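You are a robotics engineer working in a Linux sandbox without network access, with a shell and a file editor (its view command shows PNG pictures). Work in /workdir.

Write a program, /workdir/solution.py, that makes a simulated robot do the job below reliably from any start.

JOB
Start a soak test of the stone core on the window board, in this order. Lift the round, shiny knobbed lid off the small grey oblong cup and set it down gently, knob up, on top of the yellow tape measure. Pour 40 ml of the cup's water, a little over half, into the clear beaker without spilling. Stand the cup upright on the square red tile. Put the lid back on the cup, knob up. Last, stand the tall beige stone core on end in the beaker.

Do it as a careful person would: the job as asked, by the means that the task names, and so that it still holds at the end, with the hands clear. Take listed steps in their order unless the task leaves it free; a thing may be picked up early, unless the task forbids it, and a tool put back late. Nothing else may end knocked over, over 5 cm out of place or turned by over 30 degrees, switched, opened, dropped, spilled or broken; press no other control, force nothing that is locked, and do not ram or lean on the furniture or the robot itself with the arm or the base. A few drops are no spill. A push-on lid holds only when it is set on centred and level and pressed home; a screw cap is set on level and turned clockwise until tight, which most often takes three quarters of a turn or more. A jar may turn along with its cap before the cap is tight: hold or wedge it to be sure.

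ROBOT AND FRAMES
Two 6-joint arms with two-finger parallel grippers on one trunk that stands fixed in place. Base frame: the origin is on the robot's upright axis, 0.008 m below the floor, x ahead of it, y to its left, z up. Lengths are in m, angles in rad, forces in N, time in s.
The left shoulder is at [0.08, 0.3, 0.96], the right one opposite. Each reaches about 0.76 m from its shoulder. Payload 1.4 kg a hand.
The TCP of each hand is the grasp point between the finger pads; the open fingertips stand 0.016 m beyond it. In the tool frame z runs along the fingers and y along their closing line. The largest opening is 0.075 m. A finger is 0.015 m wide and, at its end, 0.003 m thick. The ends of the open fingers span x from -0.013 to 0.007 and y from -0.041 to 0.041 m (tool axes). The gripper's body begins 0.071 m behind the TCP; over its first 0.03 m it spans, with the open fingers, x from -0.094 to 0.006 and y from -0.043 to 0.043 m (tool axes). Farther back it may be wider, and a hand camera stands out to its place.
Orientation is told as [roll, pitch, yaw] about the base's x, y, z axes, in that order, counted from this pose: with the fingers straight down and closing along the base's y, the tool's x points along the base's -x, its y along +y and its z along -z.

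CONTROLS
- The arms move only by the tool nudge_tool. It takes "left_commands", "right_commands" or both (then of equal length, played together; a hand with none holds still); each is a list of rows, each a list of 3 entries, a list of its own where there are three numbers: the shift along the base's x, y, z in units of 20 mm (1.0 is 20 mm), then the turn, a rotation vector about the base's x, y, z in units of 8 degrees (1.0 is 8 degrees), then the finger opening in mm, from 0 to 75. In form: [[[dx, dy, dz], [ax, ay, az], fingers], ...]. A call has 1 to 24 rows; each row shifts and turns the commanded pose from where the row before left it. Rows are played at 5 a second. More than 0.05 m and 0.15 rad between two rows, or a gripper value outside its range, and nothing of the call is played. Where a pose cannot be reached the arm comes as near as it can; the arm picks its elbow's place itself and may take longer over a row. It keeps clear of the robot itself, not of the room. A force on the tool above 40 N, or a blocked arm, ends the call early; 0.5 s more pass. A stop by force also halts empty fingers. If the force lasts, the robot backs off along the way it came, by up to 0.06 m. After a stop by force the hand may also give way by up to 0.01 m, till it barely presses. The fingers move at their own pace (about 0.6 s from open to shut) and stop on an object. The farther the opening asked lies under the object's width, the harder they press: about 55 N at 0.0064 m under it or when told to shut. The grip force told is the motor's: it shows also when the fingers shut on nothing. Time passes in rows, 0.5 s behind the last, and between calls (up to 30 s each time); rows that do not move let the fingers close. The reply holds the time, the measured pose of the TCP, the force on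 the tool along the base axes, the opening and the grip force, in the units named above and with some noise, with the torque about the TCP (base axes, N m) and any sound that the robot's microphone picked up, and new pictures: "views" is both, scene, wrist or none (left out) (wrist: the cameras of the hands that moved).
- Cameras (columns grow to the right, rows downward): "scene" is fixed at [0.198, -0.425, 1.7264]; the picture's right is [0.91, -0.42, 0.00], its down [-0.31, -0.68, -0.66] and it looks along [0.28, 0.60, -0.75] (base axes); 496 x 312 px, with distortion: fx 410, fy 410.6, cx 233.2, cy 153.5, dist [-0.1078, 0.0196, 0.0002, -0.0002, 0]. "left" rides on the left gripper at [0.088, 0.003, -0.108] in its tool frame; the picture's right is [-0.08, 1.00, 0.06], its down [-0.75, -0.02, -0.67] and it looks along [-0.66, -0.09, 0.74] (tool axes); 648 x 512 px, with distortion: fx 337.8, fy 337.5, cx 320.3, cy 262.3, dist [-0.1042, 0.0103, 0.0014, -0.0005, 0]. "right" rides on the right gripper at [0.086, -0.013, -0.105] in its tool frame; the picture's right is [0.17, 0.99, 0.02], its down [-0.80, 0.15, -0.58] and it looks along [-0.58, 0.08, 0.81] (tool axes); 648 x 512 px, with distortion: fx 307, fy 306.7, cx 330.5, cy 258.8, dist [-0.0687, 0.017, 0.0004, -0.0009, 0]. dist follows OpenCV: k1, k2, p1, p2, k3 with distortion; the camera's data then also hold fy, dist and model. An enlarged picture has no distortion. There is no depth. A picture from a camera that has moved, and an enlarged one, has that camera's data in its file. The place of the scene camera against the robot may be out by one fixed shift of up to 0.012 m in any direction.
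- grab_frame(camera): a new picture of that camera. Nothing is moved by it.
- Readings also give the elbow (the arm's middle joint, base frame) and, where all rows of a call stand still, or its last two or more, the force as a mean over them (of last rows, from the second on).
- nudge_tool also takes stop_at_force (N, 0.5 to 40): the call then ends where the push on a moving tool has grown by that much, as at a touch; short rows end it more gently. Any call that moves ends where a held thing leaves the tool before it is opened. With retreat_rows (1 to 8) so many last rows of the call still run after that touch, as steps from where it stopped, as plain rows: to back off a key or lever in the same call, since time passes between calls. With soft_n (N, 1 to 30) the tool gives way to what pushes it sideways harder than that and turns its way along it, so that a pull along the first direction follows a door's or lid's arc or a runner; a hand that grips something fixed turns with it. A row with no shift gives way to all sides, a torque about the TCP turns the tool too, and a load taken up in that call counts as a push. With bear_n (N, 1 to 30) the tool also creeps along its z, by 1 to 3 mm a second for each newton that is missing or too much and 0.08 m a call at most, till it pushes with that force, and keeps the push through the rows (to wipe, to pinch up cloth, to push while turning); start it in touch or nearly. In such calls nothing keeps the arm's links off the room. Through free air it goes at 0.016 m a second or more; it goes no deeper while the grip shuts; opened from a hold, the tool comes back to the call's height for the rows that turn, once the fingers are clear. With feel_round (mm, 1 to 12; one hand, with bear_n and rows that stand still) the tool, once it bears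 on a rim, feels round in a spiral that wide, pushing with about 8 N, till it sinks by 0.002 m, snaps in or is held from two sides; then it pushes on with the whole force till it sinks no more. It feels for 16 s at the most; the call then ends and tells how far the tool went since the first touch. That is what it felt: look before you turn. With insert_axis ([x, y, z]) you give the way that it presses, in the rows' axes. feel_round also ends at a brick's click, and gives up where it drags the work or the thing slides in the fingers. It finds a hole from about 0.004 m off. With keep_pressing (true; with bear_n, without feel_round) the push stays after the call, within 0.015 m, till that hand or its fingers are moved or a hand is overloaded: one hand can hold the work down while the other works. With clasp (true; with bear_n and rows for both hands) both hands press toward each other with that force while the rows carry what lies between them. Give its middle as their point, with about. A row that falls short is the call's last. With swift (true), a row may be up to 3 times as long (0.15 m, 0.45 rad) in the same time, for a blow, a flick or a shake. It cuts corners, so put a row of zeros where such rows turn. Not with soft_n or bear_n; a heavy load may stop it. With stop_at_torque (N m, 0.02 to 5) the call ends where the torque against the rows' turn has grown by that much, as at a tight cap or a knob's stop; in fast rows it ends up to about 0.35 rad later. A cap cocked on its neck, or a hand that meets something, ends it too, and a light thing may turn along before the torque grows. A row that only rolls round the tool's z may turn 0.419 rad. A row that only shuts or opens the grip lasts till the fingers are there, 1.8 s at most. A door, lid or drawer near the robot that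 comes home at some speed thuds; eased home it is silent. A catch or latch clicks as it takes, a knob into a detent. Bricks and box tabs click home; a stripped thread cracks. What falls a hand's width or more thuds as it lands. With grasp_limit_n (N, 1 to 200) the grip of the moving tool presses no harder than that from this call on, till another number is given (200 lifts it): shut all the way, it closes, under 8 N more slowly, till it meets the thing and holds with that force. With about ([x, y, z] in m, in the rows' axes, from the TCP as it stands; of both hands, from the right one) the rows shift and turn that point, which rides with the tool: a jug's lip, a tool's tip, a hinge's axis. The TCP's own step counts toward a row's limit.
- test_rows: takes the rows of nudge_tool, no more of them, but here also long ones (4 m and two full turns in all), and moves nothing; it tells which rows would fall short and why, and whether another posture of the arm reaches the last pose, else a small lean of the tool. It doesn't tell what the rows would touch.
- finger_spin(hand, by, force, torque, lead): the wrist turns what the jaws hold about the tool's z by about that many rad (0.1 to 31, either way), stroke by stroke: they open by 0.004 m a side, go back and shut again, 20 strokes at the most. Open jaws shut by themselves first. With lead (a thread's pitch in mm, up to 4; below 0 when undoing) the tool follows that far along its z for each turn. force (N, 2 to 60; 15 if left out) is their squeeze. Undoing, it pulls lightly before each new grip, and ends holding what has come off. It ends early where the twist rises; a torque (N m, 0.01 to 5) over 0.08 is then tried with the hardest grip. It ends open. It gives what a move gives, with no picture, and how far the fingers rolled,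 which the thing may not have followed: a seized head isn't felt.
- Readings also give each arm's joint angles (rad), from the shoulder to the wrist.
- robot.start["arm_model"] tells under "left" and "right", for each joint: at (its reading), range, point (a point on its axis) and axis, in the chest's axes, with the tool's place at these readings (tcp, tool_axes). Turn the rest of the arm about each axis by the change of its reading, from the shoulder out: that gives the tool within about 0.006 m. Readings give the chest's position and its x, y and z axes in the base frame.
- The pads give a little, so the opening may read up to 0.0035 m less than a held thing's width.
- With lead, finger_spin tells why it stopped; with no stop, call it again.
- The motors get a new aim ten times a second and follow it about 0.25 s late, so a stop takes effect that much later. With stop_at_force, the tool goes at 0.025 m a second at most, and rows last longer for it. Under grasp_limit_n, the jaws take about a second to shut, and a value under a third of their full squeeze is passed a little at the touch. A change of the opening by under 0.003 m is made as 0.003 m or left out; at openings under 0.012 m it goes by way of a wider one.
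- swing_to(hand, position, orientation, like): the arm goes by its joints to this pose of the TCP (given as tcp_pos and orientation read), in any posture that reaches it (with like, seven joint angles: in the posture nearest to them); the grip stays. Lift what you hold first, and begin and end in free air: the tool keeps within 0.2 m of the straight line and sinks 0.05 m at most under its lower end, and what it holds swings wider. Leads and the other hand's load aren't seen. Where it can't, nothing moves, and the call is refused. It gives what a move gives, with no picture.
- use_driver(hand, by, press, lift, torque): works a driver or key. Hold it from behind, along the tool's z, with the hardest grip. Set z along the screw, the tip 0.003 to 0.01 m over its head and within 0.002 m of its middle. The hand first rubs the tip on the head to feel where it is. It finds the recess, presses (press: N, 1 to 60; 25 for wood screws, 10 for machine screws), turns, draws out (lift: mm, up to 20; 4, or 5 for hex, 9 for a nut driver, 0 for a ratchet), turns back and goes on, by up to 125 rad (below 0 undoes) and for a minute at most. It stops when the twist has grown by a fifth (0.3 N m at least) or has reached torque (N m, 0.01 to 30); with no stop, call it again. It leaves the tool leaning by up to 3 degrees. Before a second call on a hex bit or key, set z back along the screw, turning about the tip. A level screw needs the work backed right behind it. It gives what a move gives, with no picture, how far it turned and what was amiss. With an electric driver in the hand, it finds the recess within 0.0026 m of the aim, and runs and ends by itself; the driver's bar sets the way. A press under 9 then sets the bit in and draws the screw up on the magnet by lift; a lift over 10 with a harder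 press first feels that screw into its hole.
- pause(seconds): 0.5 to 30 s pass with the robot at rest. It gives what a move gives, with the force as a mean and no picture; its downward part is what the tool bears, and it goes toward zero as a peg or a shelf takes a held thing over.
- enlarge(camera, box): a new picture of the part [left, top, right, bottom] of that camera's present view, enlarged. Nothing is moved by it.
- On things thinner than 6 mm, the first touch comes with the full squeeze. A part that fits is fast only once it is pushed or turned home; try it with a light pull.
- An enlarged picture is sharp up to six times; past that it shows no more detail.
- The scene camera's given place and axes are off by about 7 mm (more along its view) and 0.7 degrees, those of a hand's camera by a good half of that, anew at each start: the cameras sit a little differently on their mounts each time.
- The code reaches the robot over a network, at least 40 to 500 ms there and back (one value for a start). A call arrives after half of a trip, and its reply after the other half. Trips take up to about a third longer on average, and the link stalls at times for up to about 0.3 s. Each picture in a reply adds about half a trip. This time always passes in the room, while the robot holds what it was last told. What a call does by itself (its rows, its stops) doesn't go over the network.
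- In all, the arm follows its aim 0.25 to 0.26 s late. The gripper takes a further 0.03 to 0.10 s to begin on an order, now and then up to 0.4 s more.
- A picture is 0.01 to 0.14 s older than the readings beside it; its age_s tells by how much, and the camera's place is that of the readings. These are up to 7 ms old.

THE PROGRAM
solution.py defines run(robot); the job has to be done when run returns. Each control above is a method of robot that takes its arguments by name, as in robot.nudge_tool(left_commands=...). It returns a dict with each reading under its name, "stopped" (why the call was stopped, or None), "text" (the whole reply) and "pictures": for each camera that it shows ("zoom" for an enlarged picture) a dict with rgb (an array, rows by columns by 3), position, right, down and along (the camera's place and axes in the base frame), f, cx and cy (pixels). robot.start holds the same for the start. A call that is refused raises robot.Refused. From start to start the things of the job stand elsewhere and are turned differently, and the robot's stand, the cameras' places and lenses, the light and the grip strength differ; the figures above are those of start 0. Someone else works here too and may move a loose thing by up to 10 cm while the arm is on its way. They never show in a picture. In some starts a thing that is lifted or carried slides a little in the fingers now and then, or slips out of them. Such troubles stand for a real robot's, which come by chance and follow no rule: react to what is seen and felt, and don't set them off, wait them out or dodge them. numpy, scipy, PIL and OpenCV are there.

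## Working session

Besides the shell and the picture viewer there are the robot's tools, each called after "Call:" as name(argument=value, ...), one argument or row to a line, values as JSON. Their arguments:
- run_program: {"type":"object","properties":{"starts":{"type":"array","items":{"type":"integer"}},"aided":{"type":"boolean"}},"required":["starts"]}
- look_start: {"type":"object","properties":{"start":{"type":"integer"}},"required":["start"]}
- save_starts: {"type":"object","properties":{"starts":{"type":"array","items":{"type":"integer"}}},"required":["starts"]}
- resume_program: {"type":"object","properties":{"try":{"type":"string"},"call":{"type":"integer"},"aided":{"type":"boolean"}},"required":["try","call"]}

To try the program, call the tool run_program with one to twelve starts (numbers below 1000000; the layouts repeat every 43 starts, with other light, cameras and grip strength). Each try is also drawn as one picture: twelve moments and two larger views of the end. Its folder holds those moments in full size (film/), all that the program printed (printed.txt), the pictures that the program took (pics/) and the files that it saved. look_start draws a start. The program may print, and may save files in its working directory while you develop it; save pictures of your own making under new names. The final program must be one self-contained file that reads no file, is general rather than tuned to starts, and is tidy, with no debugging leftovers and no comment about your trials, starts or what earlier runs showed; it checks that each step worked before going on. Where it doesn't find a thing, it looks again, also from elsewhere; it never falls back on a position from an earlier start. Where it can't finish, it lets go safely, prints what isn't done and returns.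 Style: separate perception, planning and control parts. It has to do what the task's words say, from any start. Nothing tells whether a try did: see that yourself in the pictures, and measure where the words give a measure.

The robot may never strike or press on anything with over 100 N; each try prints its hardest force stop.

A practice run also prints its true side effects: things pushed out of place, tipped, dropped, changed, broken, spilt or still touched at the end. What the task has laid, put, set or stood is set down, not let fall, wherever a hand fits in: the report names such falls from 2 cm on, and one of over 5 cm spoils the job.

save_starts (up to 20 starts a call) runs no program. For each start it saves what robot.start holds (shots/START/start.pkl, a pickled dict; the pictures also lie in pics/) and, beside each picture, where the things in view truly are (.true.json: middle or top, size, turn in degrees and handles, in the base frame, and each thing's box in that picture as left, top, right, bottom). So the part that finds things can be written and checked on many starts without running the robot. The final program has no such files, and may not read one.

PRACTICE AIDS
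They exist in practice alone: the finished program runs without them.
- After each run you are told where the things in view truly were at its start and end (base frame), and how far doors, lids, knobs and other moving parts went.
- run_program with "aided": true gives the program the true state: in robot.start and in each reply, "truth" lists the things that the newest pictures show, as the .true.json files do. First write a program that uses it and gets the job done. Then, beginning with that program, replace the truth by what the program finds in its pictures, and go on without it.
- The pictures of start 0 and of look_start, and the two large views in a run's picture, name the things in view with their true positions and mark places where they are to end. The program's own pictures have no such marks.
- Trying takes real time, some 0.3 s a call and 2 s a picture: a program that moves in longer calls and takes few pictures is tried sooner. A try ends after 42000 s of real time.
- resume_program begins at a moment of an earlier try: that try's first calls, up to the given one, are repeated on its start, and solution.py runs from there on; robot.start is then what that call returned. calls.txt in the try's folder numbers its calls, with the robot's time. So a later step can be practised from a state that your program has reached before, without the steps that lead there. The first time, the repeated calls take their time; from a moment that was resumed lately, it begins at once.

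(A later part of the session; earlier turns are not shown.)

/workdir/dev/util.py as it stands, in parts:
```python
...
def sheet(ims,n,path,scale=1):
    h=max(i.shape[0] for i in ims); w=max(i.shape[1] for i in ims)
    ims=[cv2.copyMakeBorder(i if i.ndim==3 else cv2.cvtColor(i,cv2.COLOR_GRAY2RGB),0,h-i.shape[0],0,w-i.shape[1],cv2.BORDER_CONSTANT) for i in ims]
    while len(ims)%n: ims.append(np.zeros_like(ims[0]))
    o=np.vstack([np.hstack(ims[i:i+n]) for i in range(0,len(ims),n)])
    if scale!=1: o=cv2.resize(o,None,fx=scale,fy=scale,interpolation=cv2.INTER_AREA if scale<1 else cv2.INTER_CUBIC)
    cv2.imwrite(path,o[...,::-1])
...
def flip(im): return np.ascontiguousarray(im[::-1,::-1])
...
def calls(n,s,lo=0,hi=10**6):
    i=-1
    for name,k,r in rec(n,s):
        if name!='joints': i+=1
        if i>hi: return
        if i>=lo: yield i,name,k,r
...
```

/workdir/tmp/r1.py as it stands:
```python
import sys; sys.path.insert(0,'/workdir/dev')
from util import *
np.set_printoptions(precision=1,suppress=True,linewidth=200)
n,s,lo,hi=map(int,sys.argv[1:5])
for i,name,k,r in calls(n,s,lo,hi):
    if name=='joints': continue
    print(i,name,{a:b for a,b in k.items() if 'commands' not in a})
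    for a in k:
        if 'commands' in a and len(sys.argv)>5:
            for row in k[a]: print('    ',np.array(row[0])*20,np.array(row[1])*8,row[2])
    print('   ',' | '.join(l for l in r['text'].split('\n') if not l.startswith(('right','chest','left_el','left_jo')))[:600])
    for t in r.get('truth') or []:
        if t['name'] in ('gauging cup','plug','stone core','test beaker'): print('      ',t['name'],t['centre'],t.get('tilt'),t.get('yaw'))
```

View /workdir/tmp/a.png

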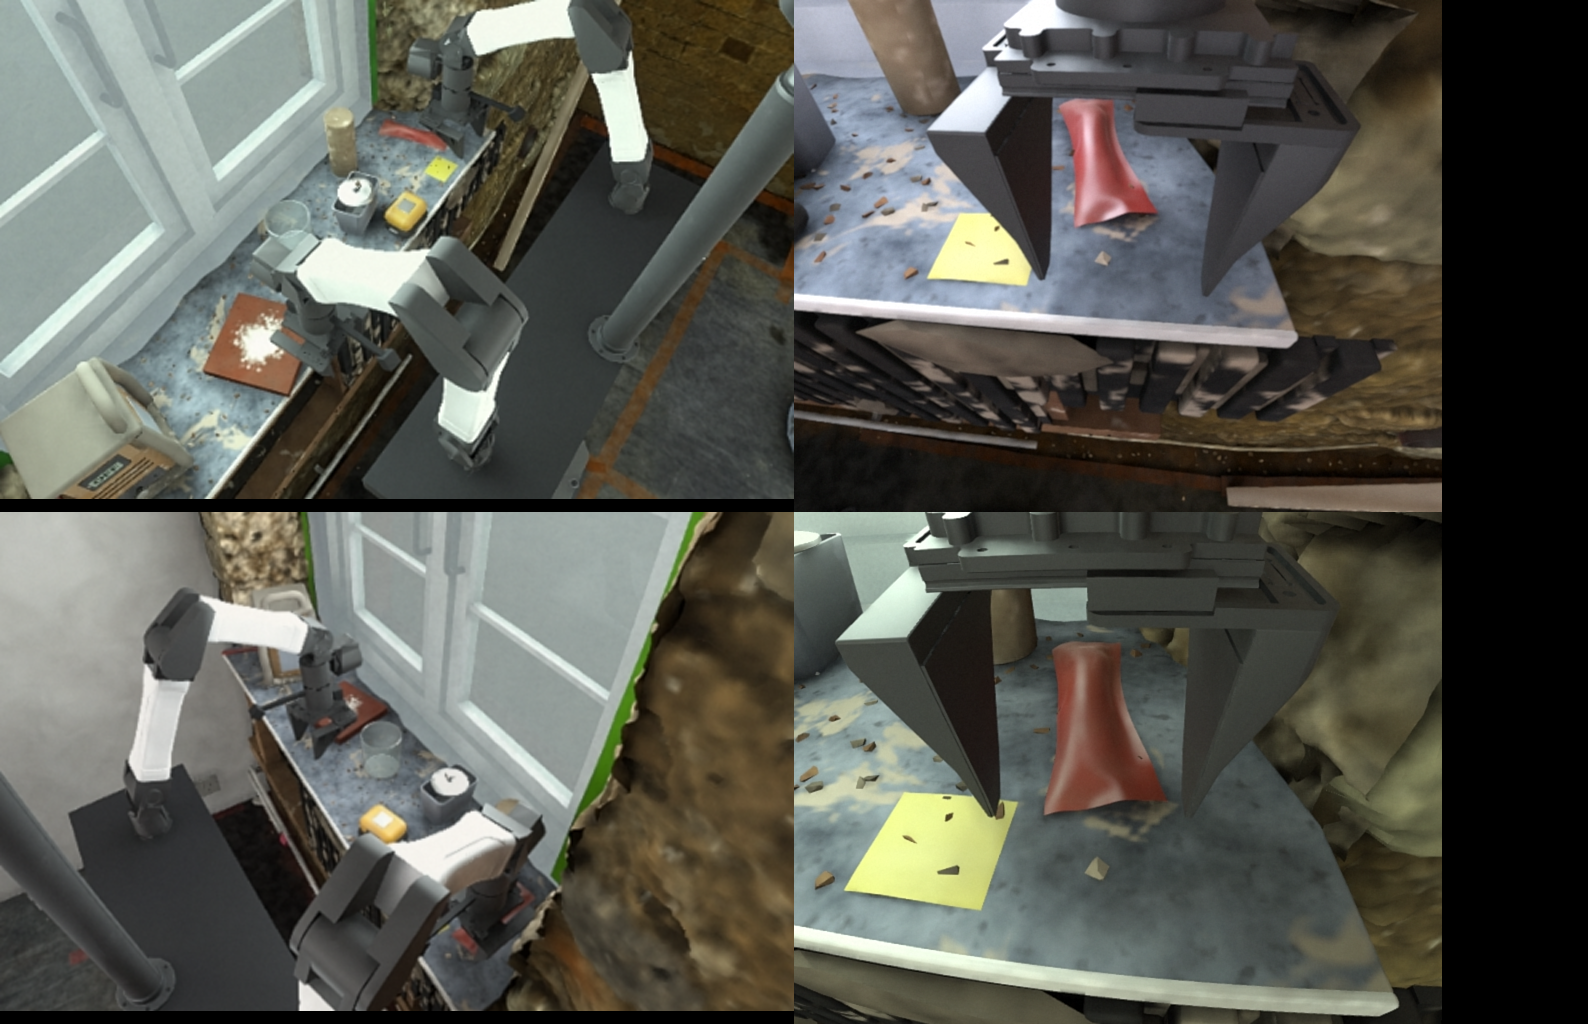

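```bash
cd /workdir && cat > tmp/i3.py <<'EOF'
import sys; sys.path.insert(0,'/workdir/dev')
from util import *; from sol import *
np.set_printoptions(precision=3,suppress=True,linewidth=200)
for i,name,k,r in calls(17,0,51,51):
    if name!='joints': print(r['text'], len(k['right_commands']))
EOF
python3 tmp/i3.py; sed -n 60,110p src/20_robot.py; for s in 0 10; do echo "--- $s"; awk '/>> .* pour/{p=1} /let_go/{p=0} p' runs/017_start$s/trace.txt | grep -v align | sed 's/ +\(lid\|tape\|core\|tile\) [0-9/]* \[[^]]*\]//g; s/ \(lid\|tape\|core\|tile\) \[[^]]*\]//g' | head -32 | cut -c1-200; done
```

```text
time_s: 84.4
left_tcp_pos: [0.2199, 0.4234, 1.0609]
left_orientation: [0.046, -0.396, 0.67]
left_wrist_force: [-0.6, -0.3, -2.2]
left_moment: [0.02, -0.06, 0.05]
left_opening: 0.0333
left_grasp_force: 0.0
left_joint angles: [-0.614, -0.4, 0.0, 1.819, 1.33, 1.637, 0.051]
left_elbow: [-0.007, 0.2519, 1.2031]
right_tcp_pos: [0.4358, -0.0877, 0.9982]
right_orientation: [0.169, -0.51, 1.489]
right_wrist_force: [-3.6, -1.0, -1.1]
right_moment: [-0.1, -0.01, -0.01]
right_opening: 0.075
right_grasp_force: 0.2
right_joint angles: [0.398, 0.681, 0.0, 0.843, 1.534, 1.042, -1.112]
right_elbow: [0.2319, -0.2279, 1.1649]
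right hand out of reach, approached as far as the arm can: row 10 (row 10: joint 4 at its end (1 is at the shoulder); short by 0.006 m and 0.07 rad)
right joints allow a turn about the tool's z of: [0.0, -0.873]
chest position: [-0.0, -0.0001, 0.9599]
chest axes: [[1.0, 0.0, 0.0], [0.0, 1.0, 0.0], [0.0, 0.0, 1.0]] 12

    def __init__(self, start, side):
        model = start["arm_model"][side]
        mirror = -1 if side == "left" else 1
        ranges = np.array(model["range"])[JOINTS].T - [0, 0, 0, 0, np.pi / 2, 0]
        self.limits = np.sort(ranges * [mirror, 1, 1, 1, mirror, mirror], axis=0)
        foot, shoulder, elbow, wrist, swivel, roll = np.array(model["point"])[JOINTS]
        axes, tcp = np.array(model["tool_axes"]), np.array(model["tcp"])
        self.base = np.r_[foot[:2], shoulder[2]] + start["chest position"]
        self.tilt = np.eye(3)
        self.offset = norm((shoulder - foot)[:2])
        self.upper, self.fore = norm(elbow - shoulder), norm(wrist - elbow)
        self.straight = model["at"][3] - np.arccos(
            (elbow - shoulder) @ (wrist - elbow) / self.upper / self.fore)
        self.neck = norm(np.cross(swivel - wrist, model["axis"][5]))
        self.swivel = np.array([axes[0] @ (roll - tcp), 0, axes[2] @ (swivel - tcp)])

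    def forward(self, joints):
        """The tool's pose, the places of shoulder, elbow, wrist and swivel, the joints' axes."""
        q = np.moveaxis(joints, -1, 0)
        yaw = self.tilt @ about(2, q[0])
        neck = yaw @ about(1, q[1] + q[2] + q[3])
        tool = neck @ about(0, q[4]) @ about(2, q[5])
        shoulder = self.base + self.offset * yaw[..., 0]
        elbow = shoulder + self.upper * (yaw @ about(1, q[1]))[..., 2]
        wrist = elbow + self.fore * (yaw @ about(1, q[1] + q[2] - self.straight))[..., 2]
        swivel = wrist + self.neck * neck[..., 2]
        axes = [yaw[..., 2], yaw[..., 1], yaw[..., 1], yaw[..., 1], neck[..., 0], tool[..., 2]]
        return (pose(swivel - tool @ self.swivel, tool),
                np.stack([shoulder, elbow, wrist, swivel], -2), np.stack(axes, -2))

    def inverse(self, tool):
        """Joint angles for tool poses, and the angle left to the nearest limit or full stretch."""
        swivel = (apply(tool, self.swivel) - self.base) @ self.tilt
        yaw = bearing(swivel)
        local = about(2, -yaw) @ self.tilt.T @ tool[..., :3, :3]
        neck = np.arctan2(local[..., 0, 2], local[..., 2, 2]) % (2 * np.pi)
        out = norm(swivel[..., :2], axis=-1) - self.offset - self.neck * np.sin(neck)
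        up = swivel[..., 2] - self.neck * np.cos(neck)
        cosine = (out**2 + up**2 - self.upper**2 - self.fore**2) / (2 * self.upper * self.fore)
        bend = np.arccos(np.clip(cosine, -1, 1))
        shoulder = np.arctan2(out, up) - np.arctan2(
            self.fore * np.sin(bend), self.upper + self.fore * np.cos(bend))
        elbow = bend + self.straight
        joints = np.stack([yaw, shoulder, elbow, neck - shoulder - elbow,
                           -np.arcsin(np.clip(local[..., 1, 2], -1, 1)),
                           np.arctan2(local[..., 1, 0], local[..., 1, 1])], -1)
        spare = np.minimum(joints - self.limits[0], self.limits[1] - joints)
        spare[..., 4] -= 0.2
        return joints, np.minimum(spare.min(-1), (bend - 0.3) / 2 - np.maximum(cosine - 1, 0))

--- 0
[86 133s] >> left pour cpu 17
[86 133s] >> left inspect beaker cpu 17
[87 138s]    mv l 20 at [558 233 992] err [ 2.7 -0.2 -0.3] [-0.   0.2  0.3] open 58.7
[88 138s]    look H:cup 100/93 [-0.9  0.3 -0.7][ 0.3 -1.2  0. ] .lid 29/97 [-1.2  2.3 -0.2] +beak 100/83 [-0.5 -0.1  0.5]
[88 138s]      vs truth beak [13 -2 -4] cup [12 -2 -6] tilt 0.3/0
[89 141s]    mv l 7 at [ 535  177 1034] err [ 2.5  0.6 -2.8] [0.3 0.2 0.2] open 58.7
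[90 144s]    mv l 10 at [ 534  169 1032] err [ 0.9 -1.   1.7] [-0.4 -0.1 -0.1] open 58.7
[91 144s]    look H:cup 100/91 [-1.   0.4 -1.1][ 0.3 -1.5  0.2] .tape 22/72 [ 0.7  1.7 -0. ] +beak 57/84 [ 0.7 -0.4 -0.3]
[91 144s]      vs truth beak [13 -3 -5] cup [12 -3 -5] tilt 43.0/43
[92 149s]    mv l 20 at [ 533  159 1028] err [ 1.8 -1.6  2.5] [-0.4 -0.5 -0.3] open 58.7
[93 149s]    look H:cup 100/87 [-0.7  0.3 -0.9][ 0.4 -1.2  0.3] +beak 52/75 [-0.3  0.3  0.2] .tile 22/97 [ 1.  -0.7  0. ]
[93 149s]      vs truth beak [13 -2 -4] cup [12 -2 -5] tilt 59.0/59
[94 151s]    mv l 6 at [ 532  157 1027] err [ 1.1 -0.3  2.4] [-0.5 -0.4 -0.2] open 58.7
[95 151s]    look H:cup 100/89 [-0.7  0.5 -0.9][ 0.3 -1.2  0.3] +beak 52/72 [-0.2  0.2  0.7] .tile 26/98 [ 1.1 -0.5 -0. ]
[95 151s]      vs truth beak [13 -2 -4] cup [12 -1 -4] tilt 62.3/62
[97 157s]    mv l 14 at [ 535  177 1034] err [ 2.2 -0.3 -0.5] [-0.  -0.3 -0. ] open 58.7
[97 157s] >> left put cpu 19
[97 157s] >> left inspect tile cpu 19
[98 160s]    mv l 11 at [461 314 980] err [2.4 0.8 1. ] [ 0.1 -0.3  0.4] open 58.7
[99 160s]    look H:cup 100/93 [-0.6 -0.2 -0.5][ 0.8 -1.1  0.3] .tape 21/80 [-1.   4.5 -0. ] +beak 100/71 [-1.   1.1  1.1]
[99 160s]      vs truth beak [13 -2 -3] cup [12 -1 -3] tilt 0.3/0
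[100 162s]    mv l 5 at [497 299 979] err [ 1.2 -0.2  1.5] [ 0.2 -0.5 -0.1] open 58.7
[101 163s]    mv l 4 at [497 299 961] err [ 2.  -0.6  2. ] [ 0.1 -0.2  0.2] open 58.7
[102 163s]    look H:cup 100/92 [-0.7  0.2 -0.5][ 0.4 -1.2  0.1] +beak 89/65 [-0.4  0.5  1. ]
[102 163s]      vs truth beak [13 -2 -4] cup [12 -1 -4] tilt 0.2/0
[103 164s]    mv l 1 at [498 299 960] err [ 0.4 -1.  -0.2] [-0.  -0.1 -0.4] open 58.7
[104 166s]    mv l 5 at [498 299 950] err [2.5 0.5 3.1] [ 0.1 -0.9 -0.1] open 58.7
[129 196s] >> left pour cpu 23
[129 196s] >> left inspect beaker cpu 23
[130 199s]    mv l 7 at [575 208 988] err [ 2.3 -1.   1.9] [-0.2 -0.2  0.1] open 58.1
[131 199s]    look H:cup 100/86 [-1.5  0.4 -1. ][ 0.5 -3.2  0.6] +beak 87/63 [-1.9  1.6  0.5]
[131 199s]      vs truth beak [14 -3 -4] cup [12 -1 -5] tilt 0.6/0
--- 10
[53 92s] >> left pour cpu 15
[53 92s] >> left inspect beaker cpu 15
[54 98s]    mv l 18 at [ 456  301 1027] err [ 1.   0.1 -0.3] [ 0.1 -0.2  0.3] open 58.0
[55 98s]    look H:cup 93/89 [ 2.2 -1.   1.4][ 0.1  4.5 -0.3] +beak 100/93 [-0.6 -1.5  0.4]
[55 98s]      vs truth beak [-2  0  1] cup [-3  0 -1] tilt 0.4/1
[56 100s]    mv l 5 at [ 467  237 1028] err [ 0.4 -0.5  2.4] [ 0.1 -0.3  0.2] open 57.7
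[57 104s]    mv l 12 at [ 484  267 1024] err [-0.2  0.5  0.8] [-0.1 -0.4  0.2] open 57.7
[58 104s]    look H:cup 93/83 [ 0.3 -0.7 -0.1][ 0.1  3.3 -0. ] +beak 51/95 [ 0.3  0.1 -0.2]
[58 104s]      vs truth beak [-2  0  0] cup [-2  2 -2] tilt 43.1/43
[59 110s]    mv l 24 at [ 495  268 1021] err [ 0.5 -0.1 -1.5] [ 0.   0.1 -0. ] open 57.7
[60 110s]    look H:cup 92/70 [-2.8  0.5 -1.2][-0.4 -1.4  1.5] H:cup 100/93 [-1.6  0.8 -1.2][-1.   0.3  1.2] .core 25/92 [-0.2 -0.2  0.2] +beak 45/75 [-0.3 -0.   0.4]
[60 110s]      vs truth beak [-2  0  1] cup [-1  1  1] tilt 60.6/59
[61 113s]    mv l 6 at [ 495  270 1021] err [ 0.2 -0.7 -0.1] [-0.  -0.2 -0.1] open 57.7
[62 113s]    look H:cup 85/75 [-4.2 -1.8  1.8][ 0.1 -1.2 -1.3] .core 26/92 [ 0.1 -0.3  0. ] +beak 44/73 [0.1 0.1 0.8]
[62 113s]      vs truth beak [-2  0  1] cup [ 1 -1 -2] tilt 59.1/58
[63 116s]    mv l 9 at [ 494  271 1022] err [-0.3  0.4  1. ] [-0.1 -0.2 -0. ] open 57.7
[64 116s]    look H:cup 87/75 [ 0.2  0.2 -0.2][-0.1 -0.  -0.4] +beak 38/69 [-0.  -0.1  0.4]
[64 116s]      vs truth beak [-2  0  1] cup [ 0 -2 -2] tilt 63.7/63
[66 123s]    mv l 17 at [ 467  237 1028] err [1.3 0.3 1.5] [-0.2 -0.4  0.3] open 57.7
[66 123s] >> left put cpu 17
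[66 123s] >> left inspect tile cpu 17
[67 126s]    mv l 11 at [418 408 991] err [1.9 1.1 3.1] [ 0.1 -0.9  0.1] open 57.7
[68 126s]    look H:cup 93/80 [ 2.6  1.5 -1.2][-0.2 -0.8 -0.3] +beak 80/75 [-0.5  0.2  0.5]
[68 126s]      vs truth beak [-2  0  1] cup [-2  1  0] tilt 2.5/2
[69 129s]    mv l 8 at [451 411 970] err [ 1.1 -0.2  3.1] [ 0.2 -0.7  0.2] open 57.7
[70 131s]    mv l 4 at [451 411 952] err [1.4 0.1 3.3] [ 0.3 -0.9  0.3] open 57.7
[71 131s]    look H:cup 86/69 [ 0.5 -0.2 -0.5][ 0.7 -0.   0.1] H:cup 100/91 [2.8 0.1 3.4][1.3 5.5 0.7]
[71 131s]      vs truth cup [ 0  5 -5] tilt 4.8/1
[72 135s]    mv l 9 at [449 406 945] err [2.6 0.7 3. ] [ 0.3 -0.4  0.3] open 57.7
```

```bash
cd /workdir && cat tmp/v1.py; for s in 1 4 6 14; do echo "--- $s"; awk '/>> .* pour/{p=1} />> .* put/{p=0} p' runs/017_start$s/trace.txt | grep -v "align\|mv \|>>" | sed 's/ [+.]\(lid\|tape\|core\|tile\|beak\) [0-9/]* \[[^]]*\]//g; s/ \(lid\|tape\|core\|tile\|beak\) \[[^]]*\]//g' | paste - - | cut -c1-200; done; python3 tmp/v1.py 17 10 "[55,58,60,62,64,68]" 3 0.8
```

```text
import sys; sys.path.insert(0,'/workdir/dev')
from util import *
n,s=map(int,sys.argv[1:3]); L=eval(sys.argv[3]); ims=[]
for i,name,k,r in calls(n,s):
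    if i in L and r.get('pictures'):
        for p in r['pictures'].values(): im=flip(p['rgb']); cv2.putText(im,str(i),(5,25),0,.8,(255,255,0),2); ims.append(im)
sheet(ims,int(sys.argv[4]) if len(sys.argv)>4 else 3,'tmp/a.png',float(sys.argv[5]) if len(sys.argv)>5 else 1)
--- 1
[85 148s]    look H:cup 100/91 [-0.2 -0.2  0.1][-0.6  0.1 -0.3]	[85 148s]      vs truth cup [ 3  5 -3] tilt 0.6/1
[88 154s]    look H:cup 100/96 [-1.4 -0.3 -0.2][-0.1 -1.7 -0.1]	[88 154s]      vs truth cup [ 4  5 -2] tilt 43.3/43
[90 160s]    look H:cup 100/91 [-1.3 -0.2 -0.2][-0.1 -1.5  0.1]	[90 160s]      vs truth cup [ 4  5 -1] tilt 59.3/59
[92 162s]    look H:cup 100/86 [-0.8 -0.1 -0.3][-0.2 -1.2 -0.1]	[92 162s]      vs truth cup [ 4  5 -2] tilt 62.7/63
--- 4
[54 96s]    look H:cup 95/86 [ 0.7 -0.2 -1.4][-0.4  0.4  0.1]	[54 96s]      vs truth cup [18 -6 -4] tilt 0.2/0
[57 102s]    look H:cup 95/66 [ 0.9  0.6 -1.8][-1.   0.3  0. ] H:cup 95/69 [ 0.  -0.3 -1. ][-0.9  0.4 -1.2]	[57 102s]      vs truth cup [18 -7 -4] tilt 42.9/43
[60 108s]    look H:cup 95/66 [ 0.5  0.6 -0.7][-0.7 -0.7 -0.2] H:cup 96/68 [ 0.5  0.6 -0.7][-0.6 -0.7 -0.2]	[60 108s]      vs truth cup [18 -7 -4] tilt 58.6/59
[62 112s]    look H:cup 95/65 [ 1.   0.4 -2. ][-0.6  0.3  0. ]	[62 112s]      vs truth cup [18 -6 -4] tilt 62.5/63
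--- 6
[88 156s]    look H:cup 100/85 [-0.7  0.2 -0.1][ 0.6 -1.2  0.4]	[88 156s]      vs truth cup [12  4 -4] tilt 0.9/1
[91 163s]    look H:cup 100/87 [-1.4  0.  -0.1][ 0.6 -2.1 -0.2]	[91 163s]      vs truth cup [12  3 -4] tilt 43.2/43
[93 168s]    look H:cup 100/83 [-0.6  0.4 -0.3][ 0.6 -1.4  0.6]	[93 168s]      vs truth cup [12  3 -2] tilt 58.5/59
[95 171s]    look H:cup 100/88 [ 0.2 -0.2  0.1][0.3 0.1 0.1]	[95 171s]      vs truth cup [12  4 -2] tilt 63.0/64
--- 14
[56 94s]    look H:cup 100/89 [-0.4  0.1 -0.1][-0.1  0.2  0.2]	[56 94s]      vs truth cup [16 -5 -4] tilt 0.5/1
[59 100s]    look H:cup 95/66 [-0.5  0.1 -0.2][-0.4  0.1  0.3] H:cup 95/67 [-0.5  0.  -0.2][-0.4  0.1  0.2]	[59 100s]      vs truth cup [17 -5 -3] tilt 43.1/43
[61 106s]    look H:cup 99/70 [-0.   0.  -0.7][ 0.   0.1 -0. ]	[61 106s]      vs truth cup [16 -4 -2] tilt 58.7/59
[63 109s]    look H:cup 99/69 [-0.1  0.  -0.7][0.  0.1 0. ]	[63 109s]      vs truth cup [17 -4 -2] tilt 62.8/63
```

View /workdir/tmp/a.png

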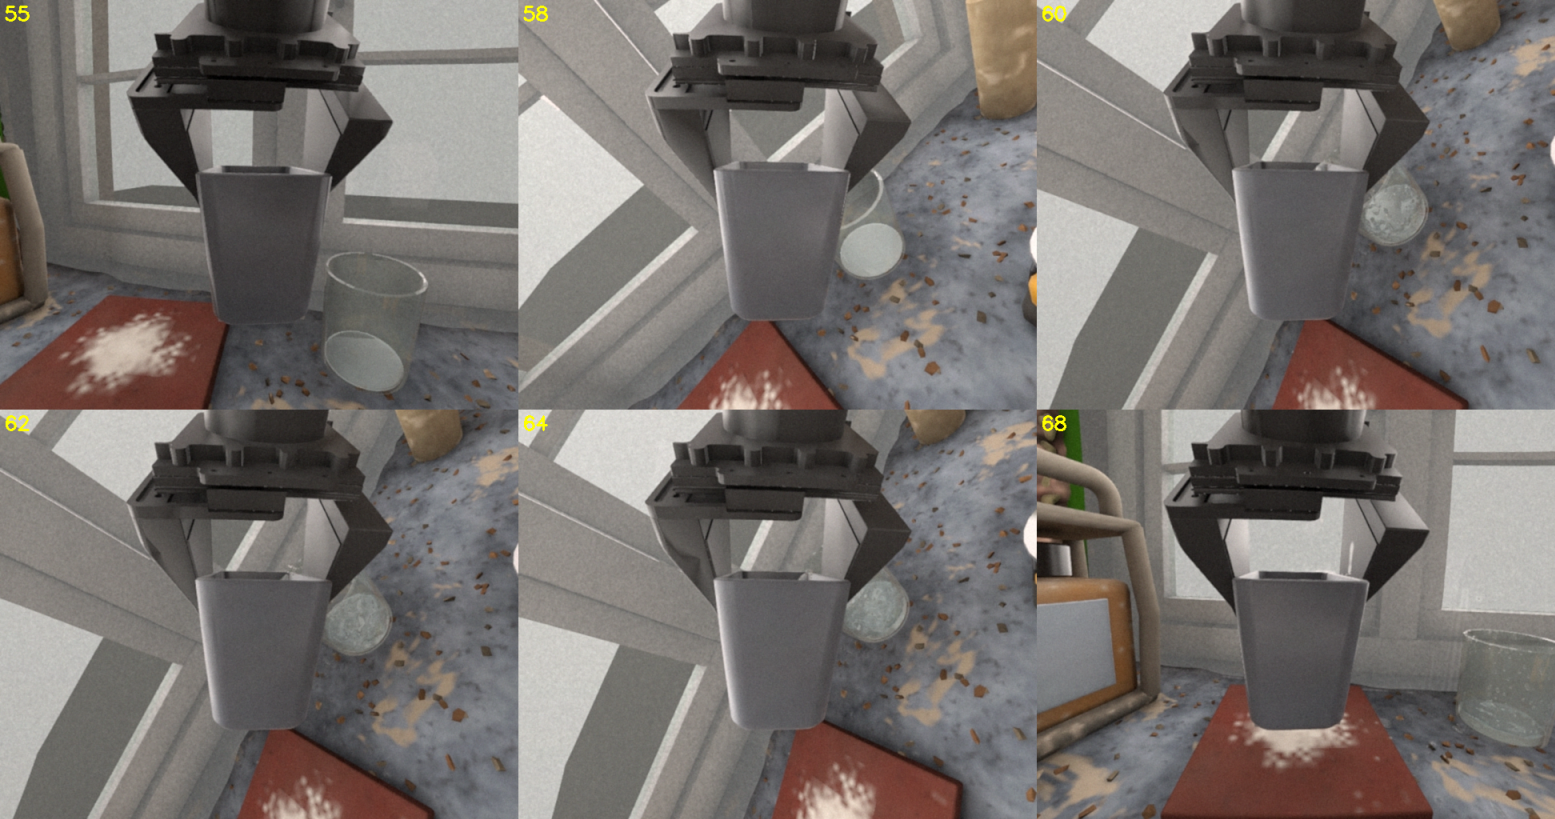

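```bash
cd /workdir && cat > tmp/i4.py <<'EOF'
import sys; sys.path.insert(0,'/workdir/dev')
from util import *; from sol import *
ims=[]
for i,name,k,r in calls(17,10,60,84):
    if i==64 and name!='joints': print([t for t in r['truth'] if t['name'] in('gauging cup','test beaker')])
    if r.get('pictures'): print(i,name,end=';')
    if i in(68,71) and r.get('pictures'): ims.append(cv2.resize(flip(r['pictures']['left']['rgb'])[140:512,300:648],None,fx=2.2,fy=2.2,interpolation=cv2.INTER_CUBIC))
sheet(ims,2,'tmp/a.png')
EOF
python3 tmp/i4.py; (OMP_NUM_THREADS=1 python3 tmp/s1.py 17 "[10,0,1]" & OMP_NUM_THREADS=1 python3 tmp/s1.py 17 "[4,6,14]"; wait)
```

```text
60 grab_frame;62 grab_frame;[{'name': 'gauging cup', 'centre': [0.499, 0.285, 1.014], 'size': [0.1, 0.06, 0.075], 'yaw': 170.0, 'tilt': 63, 'foot_top_z': [0.951, 1.078]}, {'name': 'test beaker', 'centre': [0.531, 0.221, 0.917], 'size': [0.082, 0.08, 0.09], 'yaw': -116.0, 'tilt': 0, 'foot_top_z': [0.872, 0.962]}]
64 grab_frame;68 grab_frame;71 grab_frame;77 grab_frame;79 grab_frame;80 enlarge;82 grab_frame;84 grab_frame;4 140 37
6 190 47
14 140 37
10 134 38
0 218 57
1 162 42
```

View /workdir/tmp/a.png

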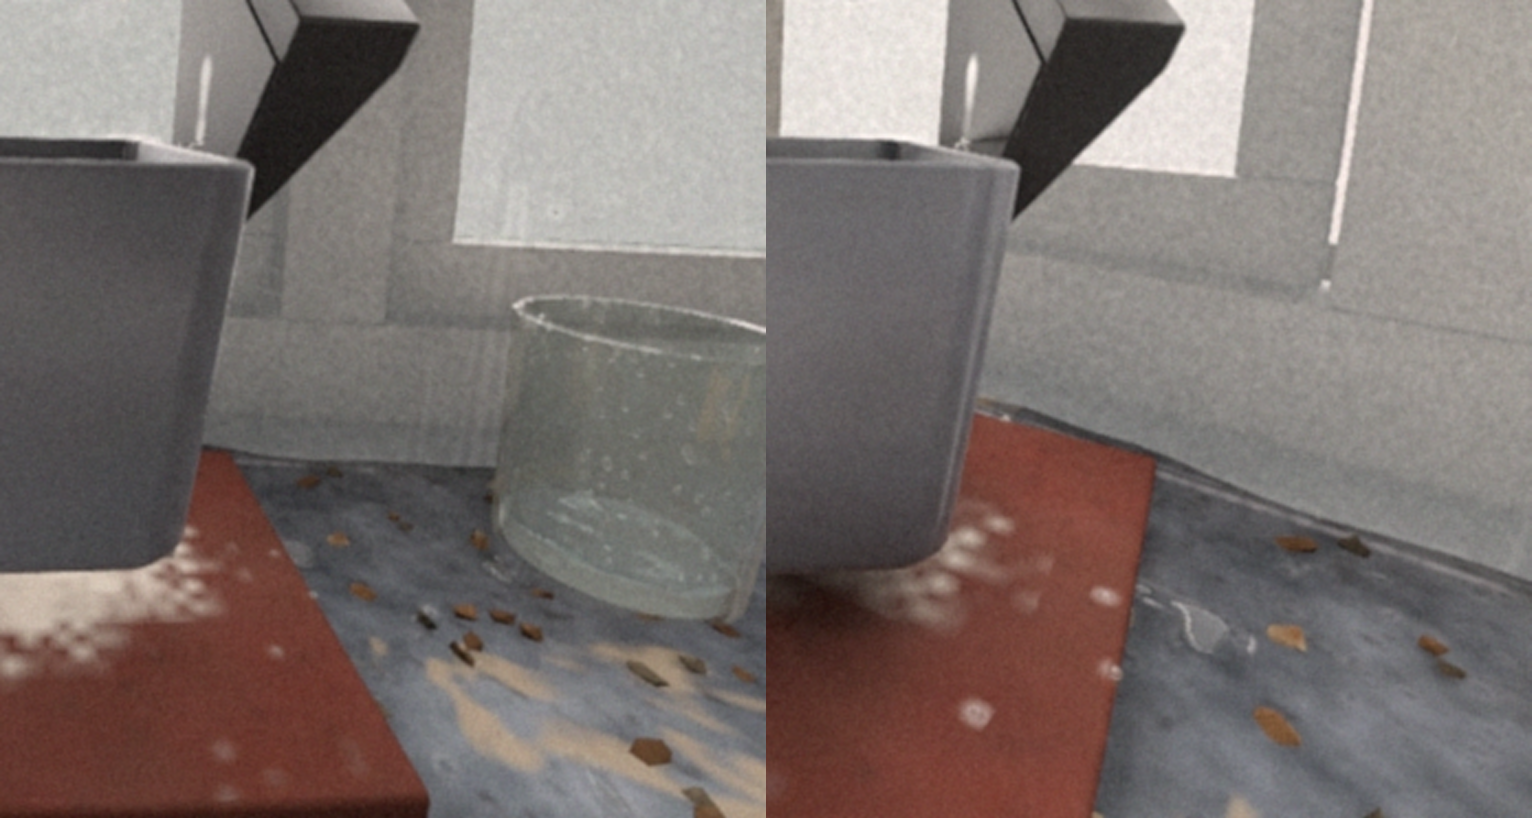

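```bash
cd /workdir && awk '/== move left cup/{p=1} />> .* pour/{p=0} p' runs/017_start10/trace.txt | grep -v align | sed 's/ [+.]\(lid\|tape\|core\|tile\|beak\) [0-9/]* \[[^]]*\]//g; s/ \(lid\|tape\|core\|tile\|beak\) \[[^]]*\]//g' | cut -c1-200; python3 tmp/r1.py 17 10 47 68 | cut -c1-220; cat > tmp/i4.py <<'EOF'
import sys; sys.path.insert(0,'/workdir/dev')
from util import *; from sol import *
ims=[]
for i,name,k,r in calls(17,10,48,64):
    if r.get('pictures'): im=cv2.resize(flip(r['pictures']['left']['rgb'])[120:420,220:560],None,fx=1.55,fy=1.55,interpolation=cv2.INTER_CUBIC); cv2.putText(im,str(i),(5,25),0,.8,(255,255,0),2); ims.append(im)
sheet(ims,3,'tmp/a.png')
EOF
python3 tmp/i4.py
```

```text
[39 71s] == move left cup to tile pitch 40 cost 2.9
[39 71s] >> left measure_water cpu 13
[40 76s]    mv l 7 at [ 378   23 1056] err [-0.9  0.5 -0.5] [-0.  -0.1  0.2] open 33.3
[41 76s]    look +cup 100/95 [-0.6  0.2 -0.5]
[41 76s]      vs truth cup [-2  0  1]
[42 76s] == water 72.9
[42 76s] >> left take cup cpu 14
[43 80s]    mv l 7 at [385  -5 981] err [0.9 0.  3.2] [-0.3 -0.2  0.1] open 73.4
[44 80s]    look +cup 100/98 [ 0.3  0.3 -0.2]
[44 80s]      vs truth cup [-2  0  1]
[45 83s]    mv l 8 at [425  16 929] err [ 1.  -0.3  2. ] [ 0.1 -0.3  0.1] open 73.4
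[46 83s]    look +cup 100/78 [-0.3  0.2 -0.5]
[46 83s]      vs truth cup [-2  1  1]
[47 85s]    mv l 1 at [425  16 928] err [-0.1 -0.1 -1.2] [-0.1  0.2  0.1] open 73.4
[48 86s]    mv l 1 at [425  16 928] err [-0.7 -0.8 -1.3] [-0.1  0.2 -0.1] open 58.0
[49 87s]    mv l 1 at [425  16 928] err [-0.3  0.1 -1.2] [-0.2 -0.1 -0.2] open 58.0
[50 89s]    mv l 5 at [425  16 953] err [-0.2  0.1  0.5] [-0.1  0.2  0. ] open 58.0
[51 89s]    look H:cup 100/92 [ 0.3 -0.1  0.6][0.2 1.5 0.1]
[51 89s]      vs truth cup [-2  1  0] tilt 0.1/0
[52 92s]    mv l 10 at [ 425   16 1029] err [-0.8  0.9  2. ] [-0.5 -0.2  0. ] open 58.0
[53 92s]    look H:cup 100/97 [ 0.6 -0.4  1. ][0.5 2.  0.3]
[53 92s]      vs truth cup [-1  1 -1] tilt 0.5/1
47 nudge_tool {}
    time_s: 84.6 | left_tcp_pos: [0.4284, 0.0148, 0.9287] | left_orientation: [-0.019, -0.696, 0.499] | left_wrist_force: [0.6, -2.4, 0.5] | left_moment: [0.01, -0.05, 0.04] | left_opening: 0.0734 | left_grasp_force: 0.0
       plug [0.386, 0.147, 0.937] 0 -142.0
       gauging cup [0.43, 0.017, 0.909] 0 -152.0
       test beaker [0.531, 0.221, 0.917] 0 -116.0
       stone core [0.552, -0.044, 0.944] 0 63.0
48 nudge_tool {'grasp_limit_n': 45}
    time_s: 86.2 | left_tcp_pos: [0.4278, 0.0141, 0.9286] | left_orientation: [-0.019, -0.696, 0.496] | left_wrist_force: [2.5, -3.4, -0.2] | left_moment: [0.05, 0.01, 0.01] | left_opening: 0.058 | left_grasp_force: 42.5
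       plug [0.386, 0.147, 0.937] 0 -142.0
       gauging cup [0.43, 0.017, 0.909] 0 -152.0
       test beaker [0.531, 0.221, 0.917] 0 -116.0
       stone core [0.552, -0.044, 0.944] 0 63.0
49 nudge_tool {}
    time_s: 87.2 | left_tcp_pos: [0.4284, 0.0149, 0.9291] | left_orientation: [-0.027, -0.7, 0.499] | left_wrist_force: [4.7, -6.0, 0.8] | left_moment: [-0.02, 0.15, 0.04] | left_opening: 0.058 | left_grasp_force: 42.1 |
       plug [0.386, 0.147, 0.937] 0 -142.0
       gauging cup [0.43, 0.017, 0.909] 0 -152.0
       test beaker [0.531, 0.221, 0.917] 0 -116.0
       stone core [0.552, -0.044, 0.944] 0 63.0
50 nudge_tool {}
    time_s: 89.0 | left_tcp_pos: [0.4286, 0.0151, 0.9558] | left_orientation: [-0.021, -0.696, 0.499] | left_wrist_force: [-1.7, 1.2, -3.4] | left_moment: [-0.02, -0.03, 0.02] | left_opening: 0.058 | left_grasp_force: 42
       plug [0.386, 0.147, 0.937] 0 -142.0
       gauging cup [0.43, 0.017, 0.936] 0 -152.0
       test beaker [0.531, 0.221, 0.917] 0 -116.0
       stone core [0.552, -0.044, 0.944] 0 63.0
51 grab_frame {'camera': 'left'}
    taken
       plug [0.386, 0.147, 0.937] 0 -142.0
       gauging cup [0.43, 0.017, 0.937] 0 -152.0
       test beaker [0.531, 0.221, 0.917] 0 -116.0
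       stone core [0.552, -0.044, 0.944] 0 63.0
52 nudge_tool {}
    time_s: 92.5 | left_tcp_pos: [0.4284, 0.0163, 1.0338] | left_orientation: [-0.032, -0.7, 0.506] | left_wrist_force: [-3.7, 4.3, -4.1] | left_moment: [-0.03, -0.02, -0.04] | left_opening: 0.058 | left_grasp_force: 42.
       plug [0.386, 0.147, 0.937] 0 -142.0
       gauging cup [0.429, 0.018, 1.015] 1 -152.0
       test beaker [0.531, 0.221, 0.917] 0 -116.0
       stone core [0.552, -0.044, 0.944] 0 63.0
53 grab_frame {'camera': 'left'}
    taken
       plug [0.386, 0.147, 0.937] 0 -142.0
       gauging cup [0.429, 0.018, 1.015] 1 -152.0
       test beaker [0.531, 0.221, 0.917] 0 -116.0
       stone core [0.552, -0.044, 0.944] 0 63.0
54 nudge_tool {}
    time_s: 97.7 | left_tcp_pos: [0.4625, 0.3036, 1.0287] | left_orientation: [-0.004, -0.719, 0.367] | left_wrist_force: [3.7, -1.9, 0.9] | left_moment: [0.0, 0.06, 0.04] | left_opening: 0.058 | left_grasp_force: 41.7 |
       plug [0.386, 0.147, 0.937] 0 -142.0
       gauging cup [0.464, 0.304, 1.01] 1 -159.0
       test beaker [0.531, 0.221, 0.917] 0 -116.0
       stone core [0.552, -0.044, 0.944] 0 63.0
55 grab_frame {'camera': 'left'}
    taken
       plug [0.386, 0.147, 0.937] 0 -142.0
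       gauging cup [0.464, 0.304, 1.01] 1 -159.0
       test beaker [0.531, 0.221, 0.917] 0 -116.0
       stone core [0.552, -0.044, 0.944] 0 63.0
56 nudge_tool {}
    time_s: 100.2 | left_tcp_pos: [0.4725, 0.2358, 1.0323] | left_orientation: [-0.007, -0.714, 0.32] | left_wrist_force: [-5.6, 3.7, -4.6] | left_moment: [-0.04, -0.04, -0.07] | left_opening: 0.0577 | left_grasp_force: 
       plug [0.386, 0.147, 0.937] 0 -142.0
       gauging cup [0.474, 0.239, 1.016] 1 -162.0
       test beaker [0.531, 0.221, 0.917] 0 -116.0
       stone core [0.552, -0.044, 0.944] 0 63.0
57 nudge_tool {}
    time_s: 103.5 | left_tcp_pos: [0.4876, 0.2662, 1.0258] | left_orientation: [0.64, -0.206, -0.503] | left_wrist_force: [-2.4, 1.8, -1.5] | left_moment: [-0.1, 0.01, 0.01] | left_opening: 0.0577 | left_grasp_force: 41.
       plug [0.386, 0.147, 0.937] 0 -142.0
       gauging cup [0.486, 0.277, 1.013] 43 175.0
       test beaker [0.531, 0.221, 0.917] 0 -116.0
       stone core [0.552, -0.044, 0.944] 0 63.0
58 grab_frame {'camera': 'left'}
    taken
       plug [0.386, 0.147, 0.937] 0 -142.0
       gauging cup [0.486, 0.277, 1.013] 43 175.0
       test beaker [0.531, 0.221, 0.917] 0 -116.0
       stone core [0.552, -0.044, 0.944] 0 63.0
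59 nudge_tool {}
    time_s: 109.8 | left_tcp_pos: [0.4987, 0.2665, 1.0202] | left_orientation: [0.82, 0.011, -0.714] | left_wrist_force: [4.6, -2.7, -0.4] | left_moment: [-0.08, 0.03, 0.05] | left_opening: 0.0577 | left_grasp_force: 41.
       plug [0.386, 0.147, 0.937] 0 -142.0
       gauging cup [0.499, 0.28, 1.009] 59 170.0
       test beaker [0.531, 0.221, 0.917] 0 -116.0
       stone core [0.552, -0.044, 0.944] 0 63.0
60 grab_frame {'camera': 'left'}
    taken
       plug [0.386, 0.147, 0.937] 0 -142.0
       gauging cup [0.499, 0.28, 1.009] 59 170.0
       test beaker [0.531, 0.221, 0.917] 0 -116.0
       stone core [0.552, -0.044, 0.944] 0 63.0
61 nudge_tool {}
    time_s: 113.0 | left_tcp_pos: [0.4985, 0.2675, 1.0218] | left_orientation: [0.822, 0.005, -0.721] | left_wrist_force: [6.7, -3.4, 1.5] | left_moment: [-0.12, 0.07, 0.02] | left_opening: 0.0577 | left_grasp_force: 41.
       plug [0.386, 0.147, 0.937] 0 -142.0
       gauging cup [0.499, 0.281, 1.011] 58 170.0
       test beaker [0.531, 0.221, 0.917] 0 -116.0
       stone core [0.552, -0.044, 0.944] 0 63.0
62 grab_frame {'camera': 'left'}
    taken
       plug [0.386, 0.147, 0.937] 0 -142.0
       gauging cup [0.499, 0.281, 1.011] 58 170.0
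       test beaker [0.531, 0.221, 0.917] 0 -116.0
       stone core [0.552, -0.044, 0.944] 0 63.0
63 nudge_tool {}
    time_s: 116.2 | left_tcp_pos: [0.4975, 0.2702, 1.0246] | left_orientation: [0.862, 0.078, -0.756] | left_wrist_force: [4.4, -1.8, 0.2] | left_moment: [-0.03, 0.04, 0.0] | left_opening: 0.0577 | left_grasp_force: 41.2
       plug [0.386, 0.147, 0.937] 0 -142.0
       gauging cup [0.499, 0.285, 1.014] 63 170.0
       test beaker [0.531, 0.221, 0.917] 0 -116.0
       stone core [0.552, -0.044, 0.944] 0 63.0
64 grab_frame {'camera': 'left'}
    taken
       plug [0.386, 0.147, 0.937] 0 -142.0
       gauging cup [0.499, 0.285, 1.014] 63 170.0
       test beaker [0.531, 0.221, 0.917] 0 -116.0
       stone core [0.552, -0.044, 0.944] 0 63.0
65 pause {'seconds': 1}
    time_s: 118.8 | left_tcp_pos: [0.4975, 0.2703, 1.0246] | left_orientation: [0.862, 0.078, -0.756] | left_wrist_force: [3.1, -1.4, 0.0] | left_mean force: [3.06, -1.18, -0.4] | left_moment: [-0.09, 0.07, 0.0] | left_o
       plug [0.386, 0.147, 0.937] 0 -142.0
       gauging cup [0.499, 0.285, 1.014] 63 170.0
       test beaker [0.531, 0.221, 0.917] 0 -116.0
       stone core [0.552, -0.044, 0.944] 0 63.0
66 nudge_tool {}
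    time_s: 123.0 | left_tcp_pos: [0.4734, 0.2362, 1.0316] | left_orientation: [-0.017, -0.714, 0.327] | left_wrist_force: [4.3, -1.2, 1.3] | left_moment: [0.03, 0.09, -0.03] | left_opening: 0.0577 | left_grasp_force: 41
       plug [0.386, 0.147, 0.937] 0 -142.0
       gauging cup [0.475, 0.239, 1.015] 1 -162.0
       test beaker [0.531, 0.221, 0.917] 0 -116.0
       stone core [0.552, -0.044, 0.944] 0 63.0
67 nudge_tool {}
    time_s: 126.1 | left_tcp_pos: [0.4243, 0.4108, 0.9966] | left_orientation: [0.002, -0.726, 0.29] | left_wrist_force: [2.3, 0.4, 1.5] | left_moment: [0.01, 0.04, 0.07] | left_opening: 0.0577 | left_grasp_force: 41.2 |
       plug [0.386, 0.147, 0.937] 0 -142.0
       gauging cup [0.427, 0.41, 0.98] 2 -163.0
       test beaker [0.531, 0.221, 0.917] 0 -116.0
       stone core [0.552, -0.044, 0.944] 0 63.0
68 grab_frame {'camera': 'left'}
    taken
       plug [0.386, 0.147, 0.937] 0 -142.0
       gauging cup [0.427, 0.41, 0.98] 2 -163.0
       test beaker [0.531, 0.221, 0.917] 0 -116.0
       stone core [0.552, -0.044, 0.944] 0 63.0
```

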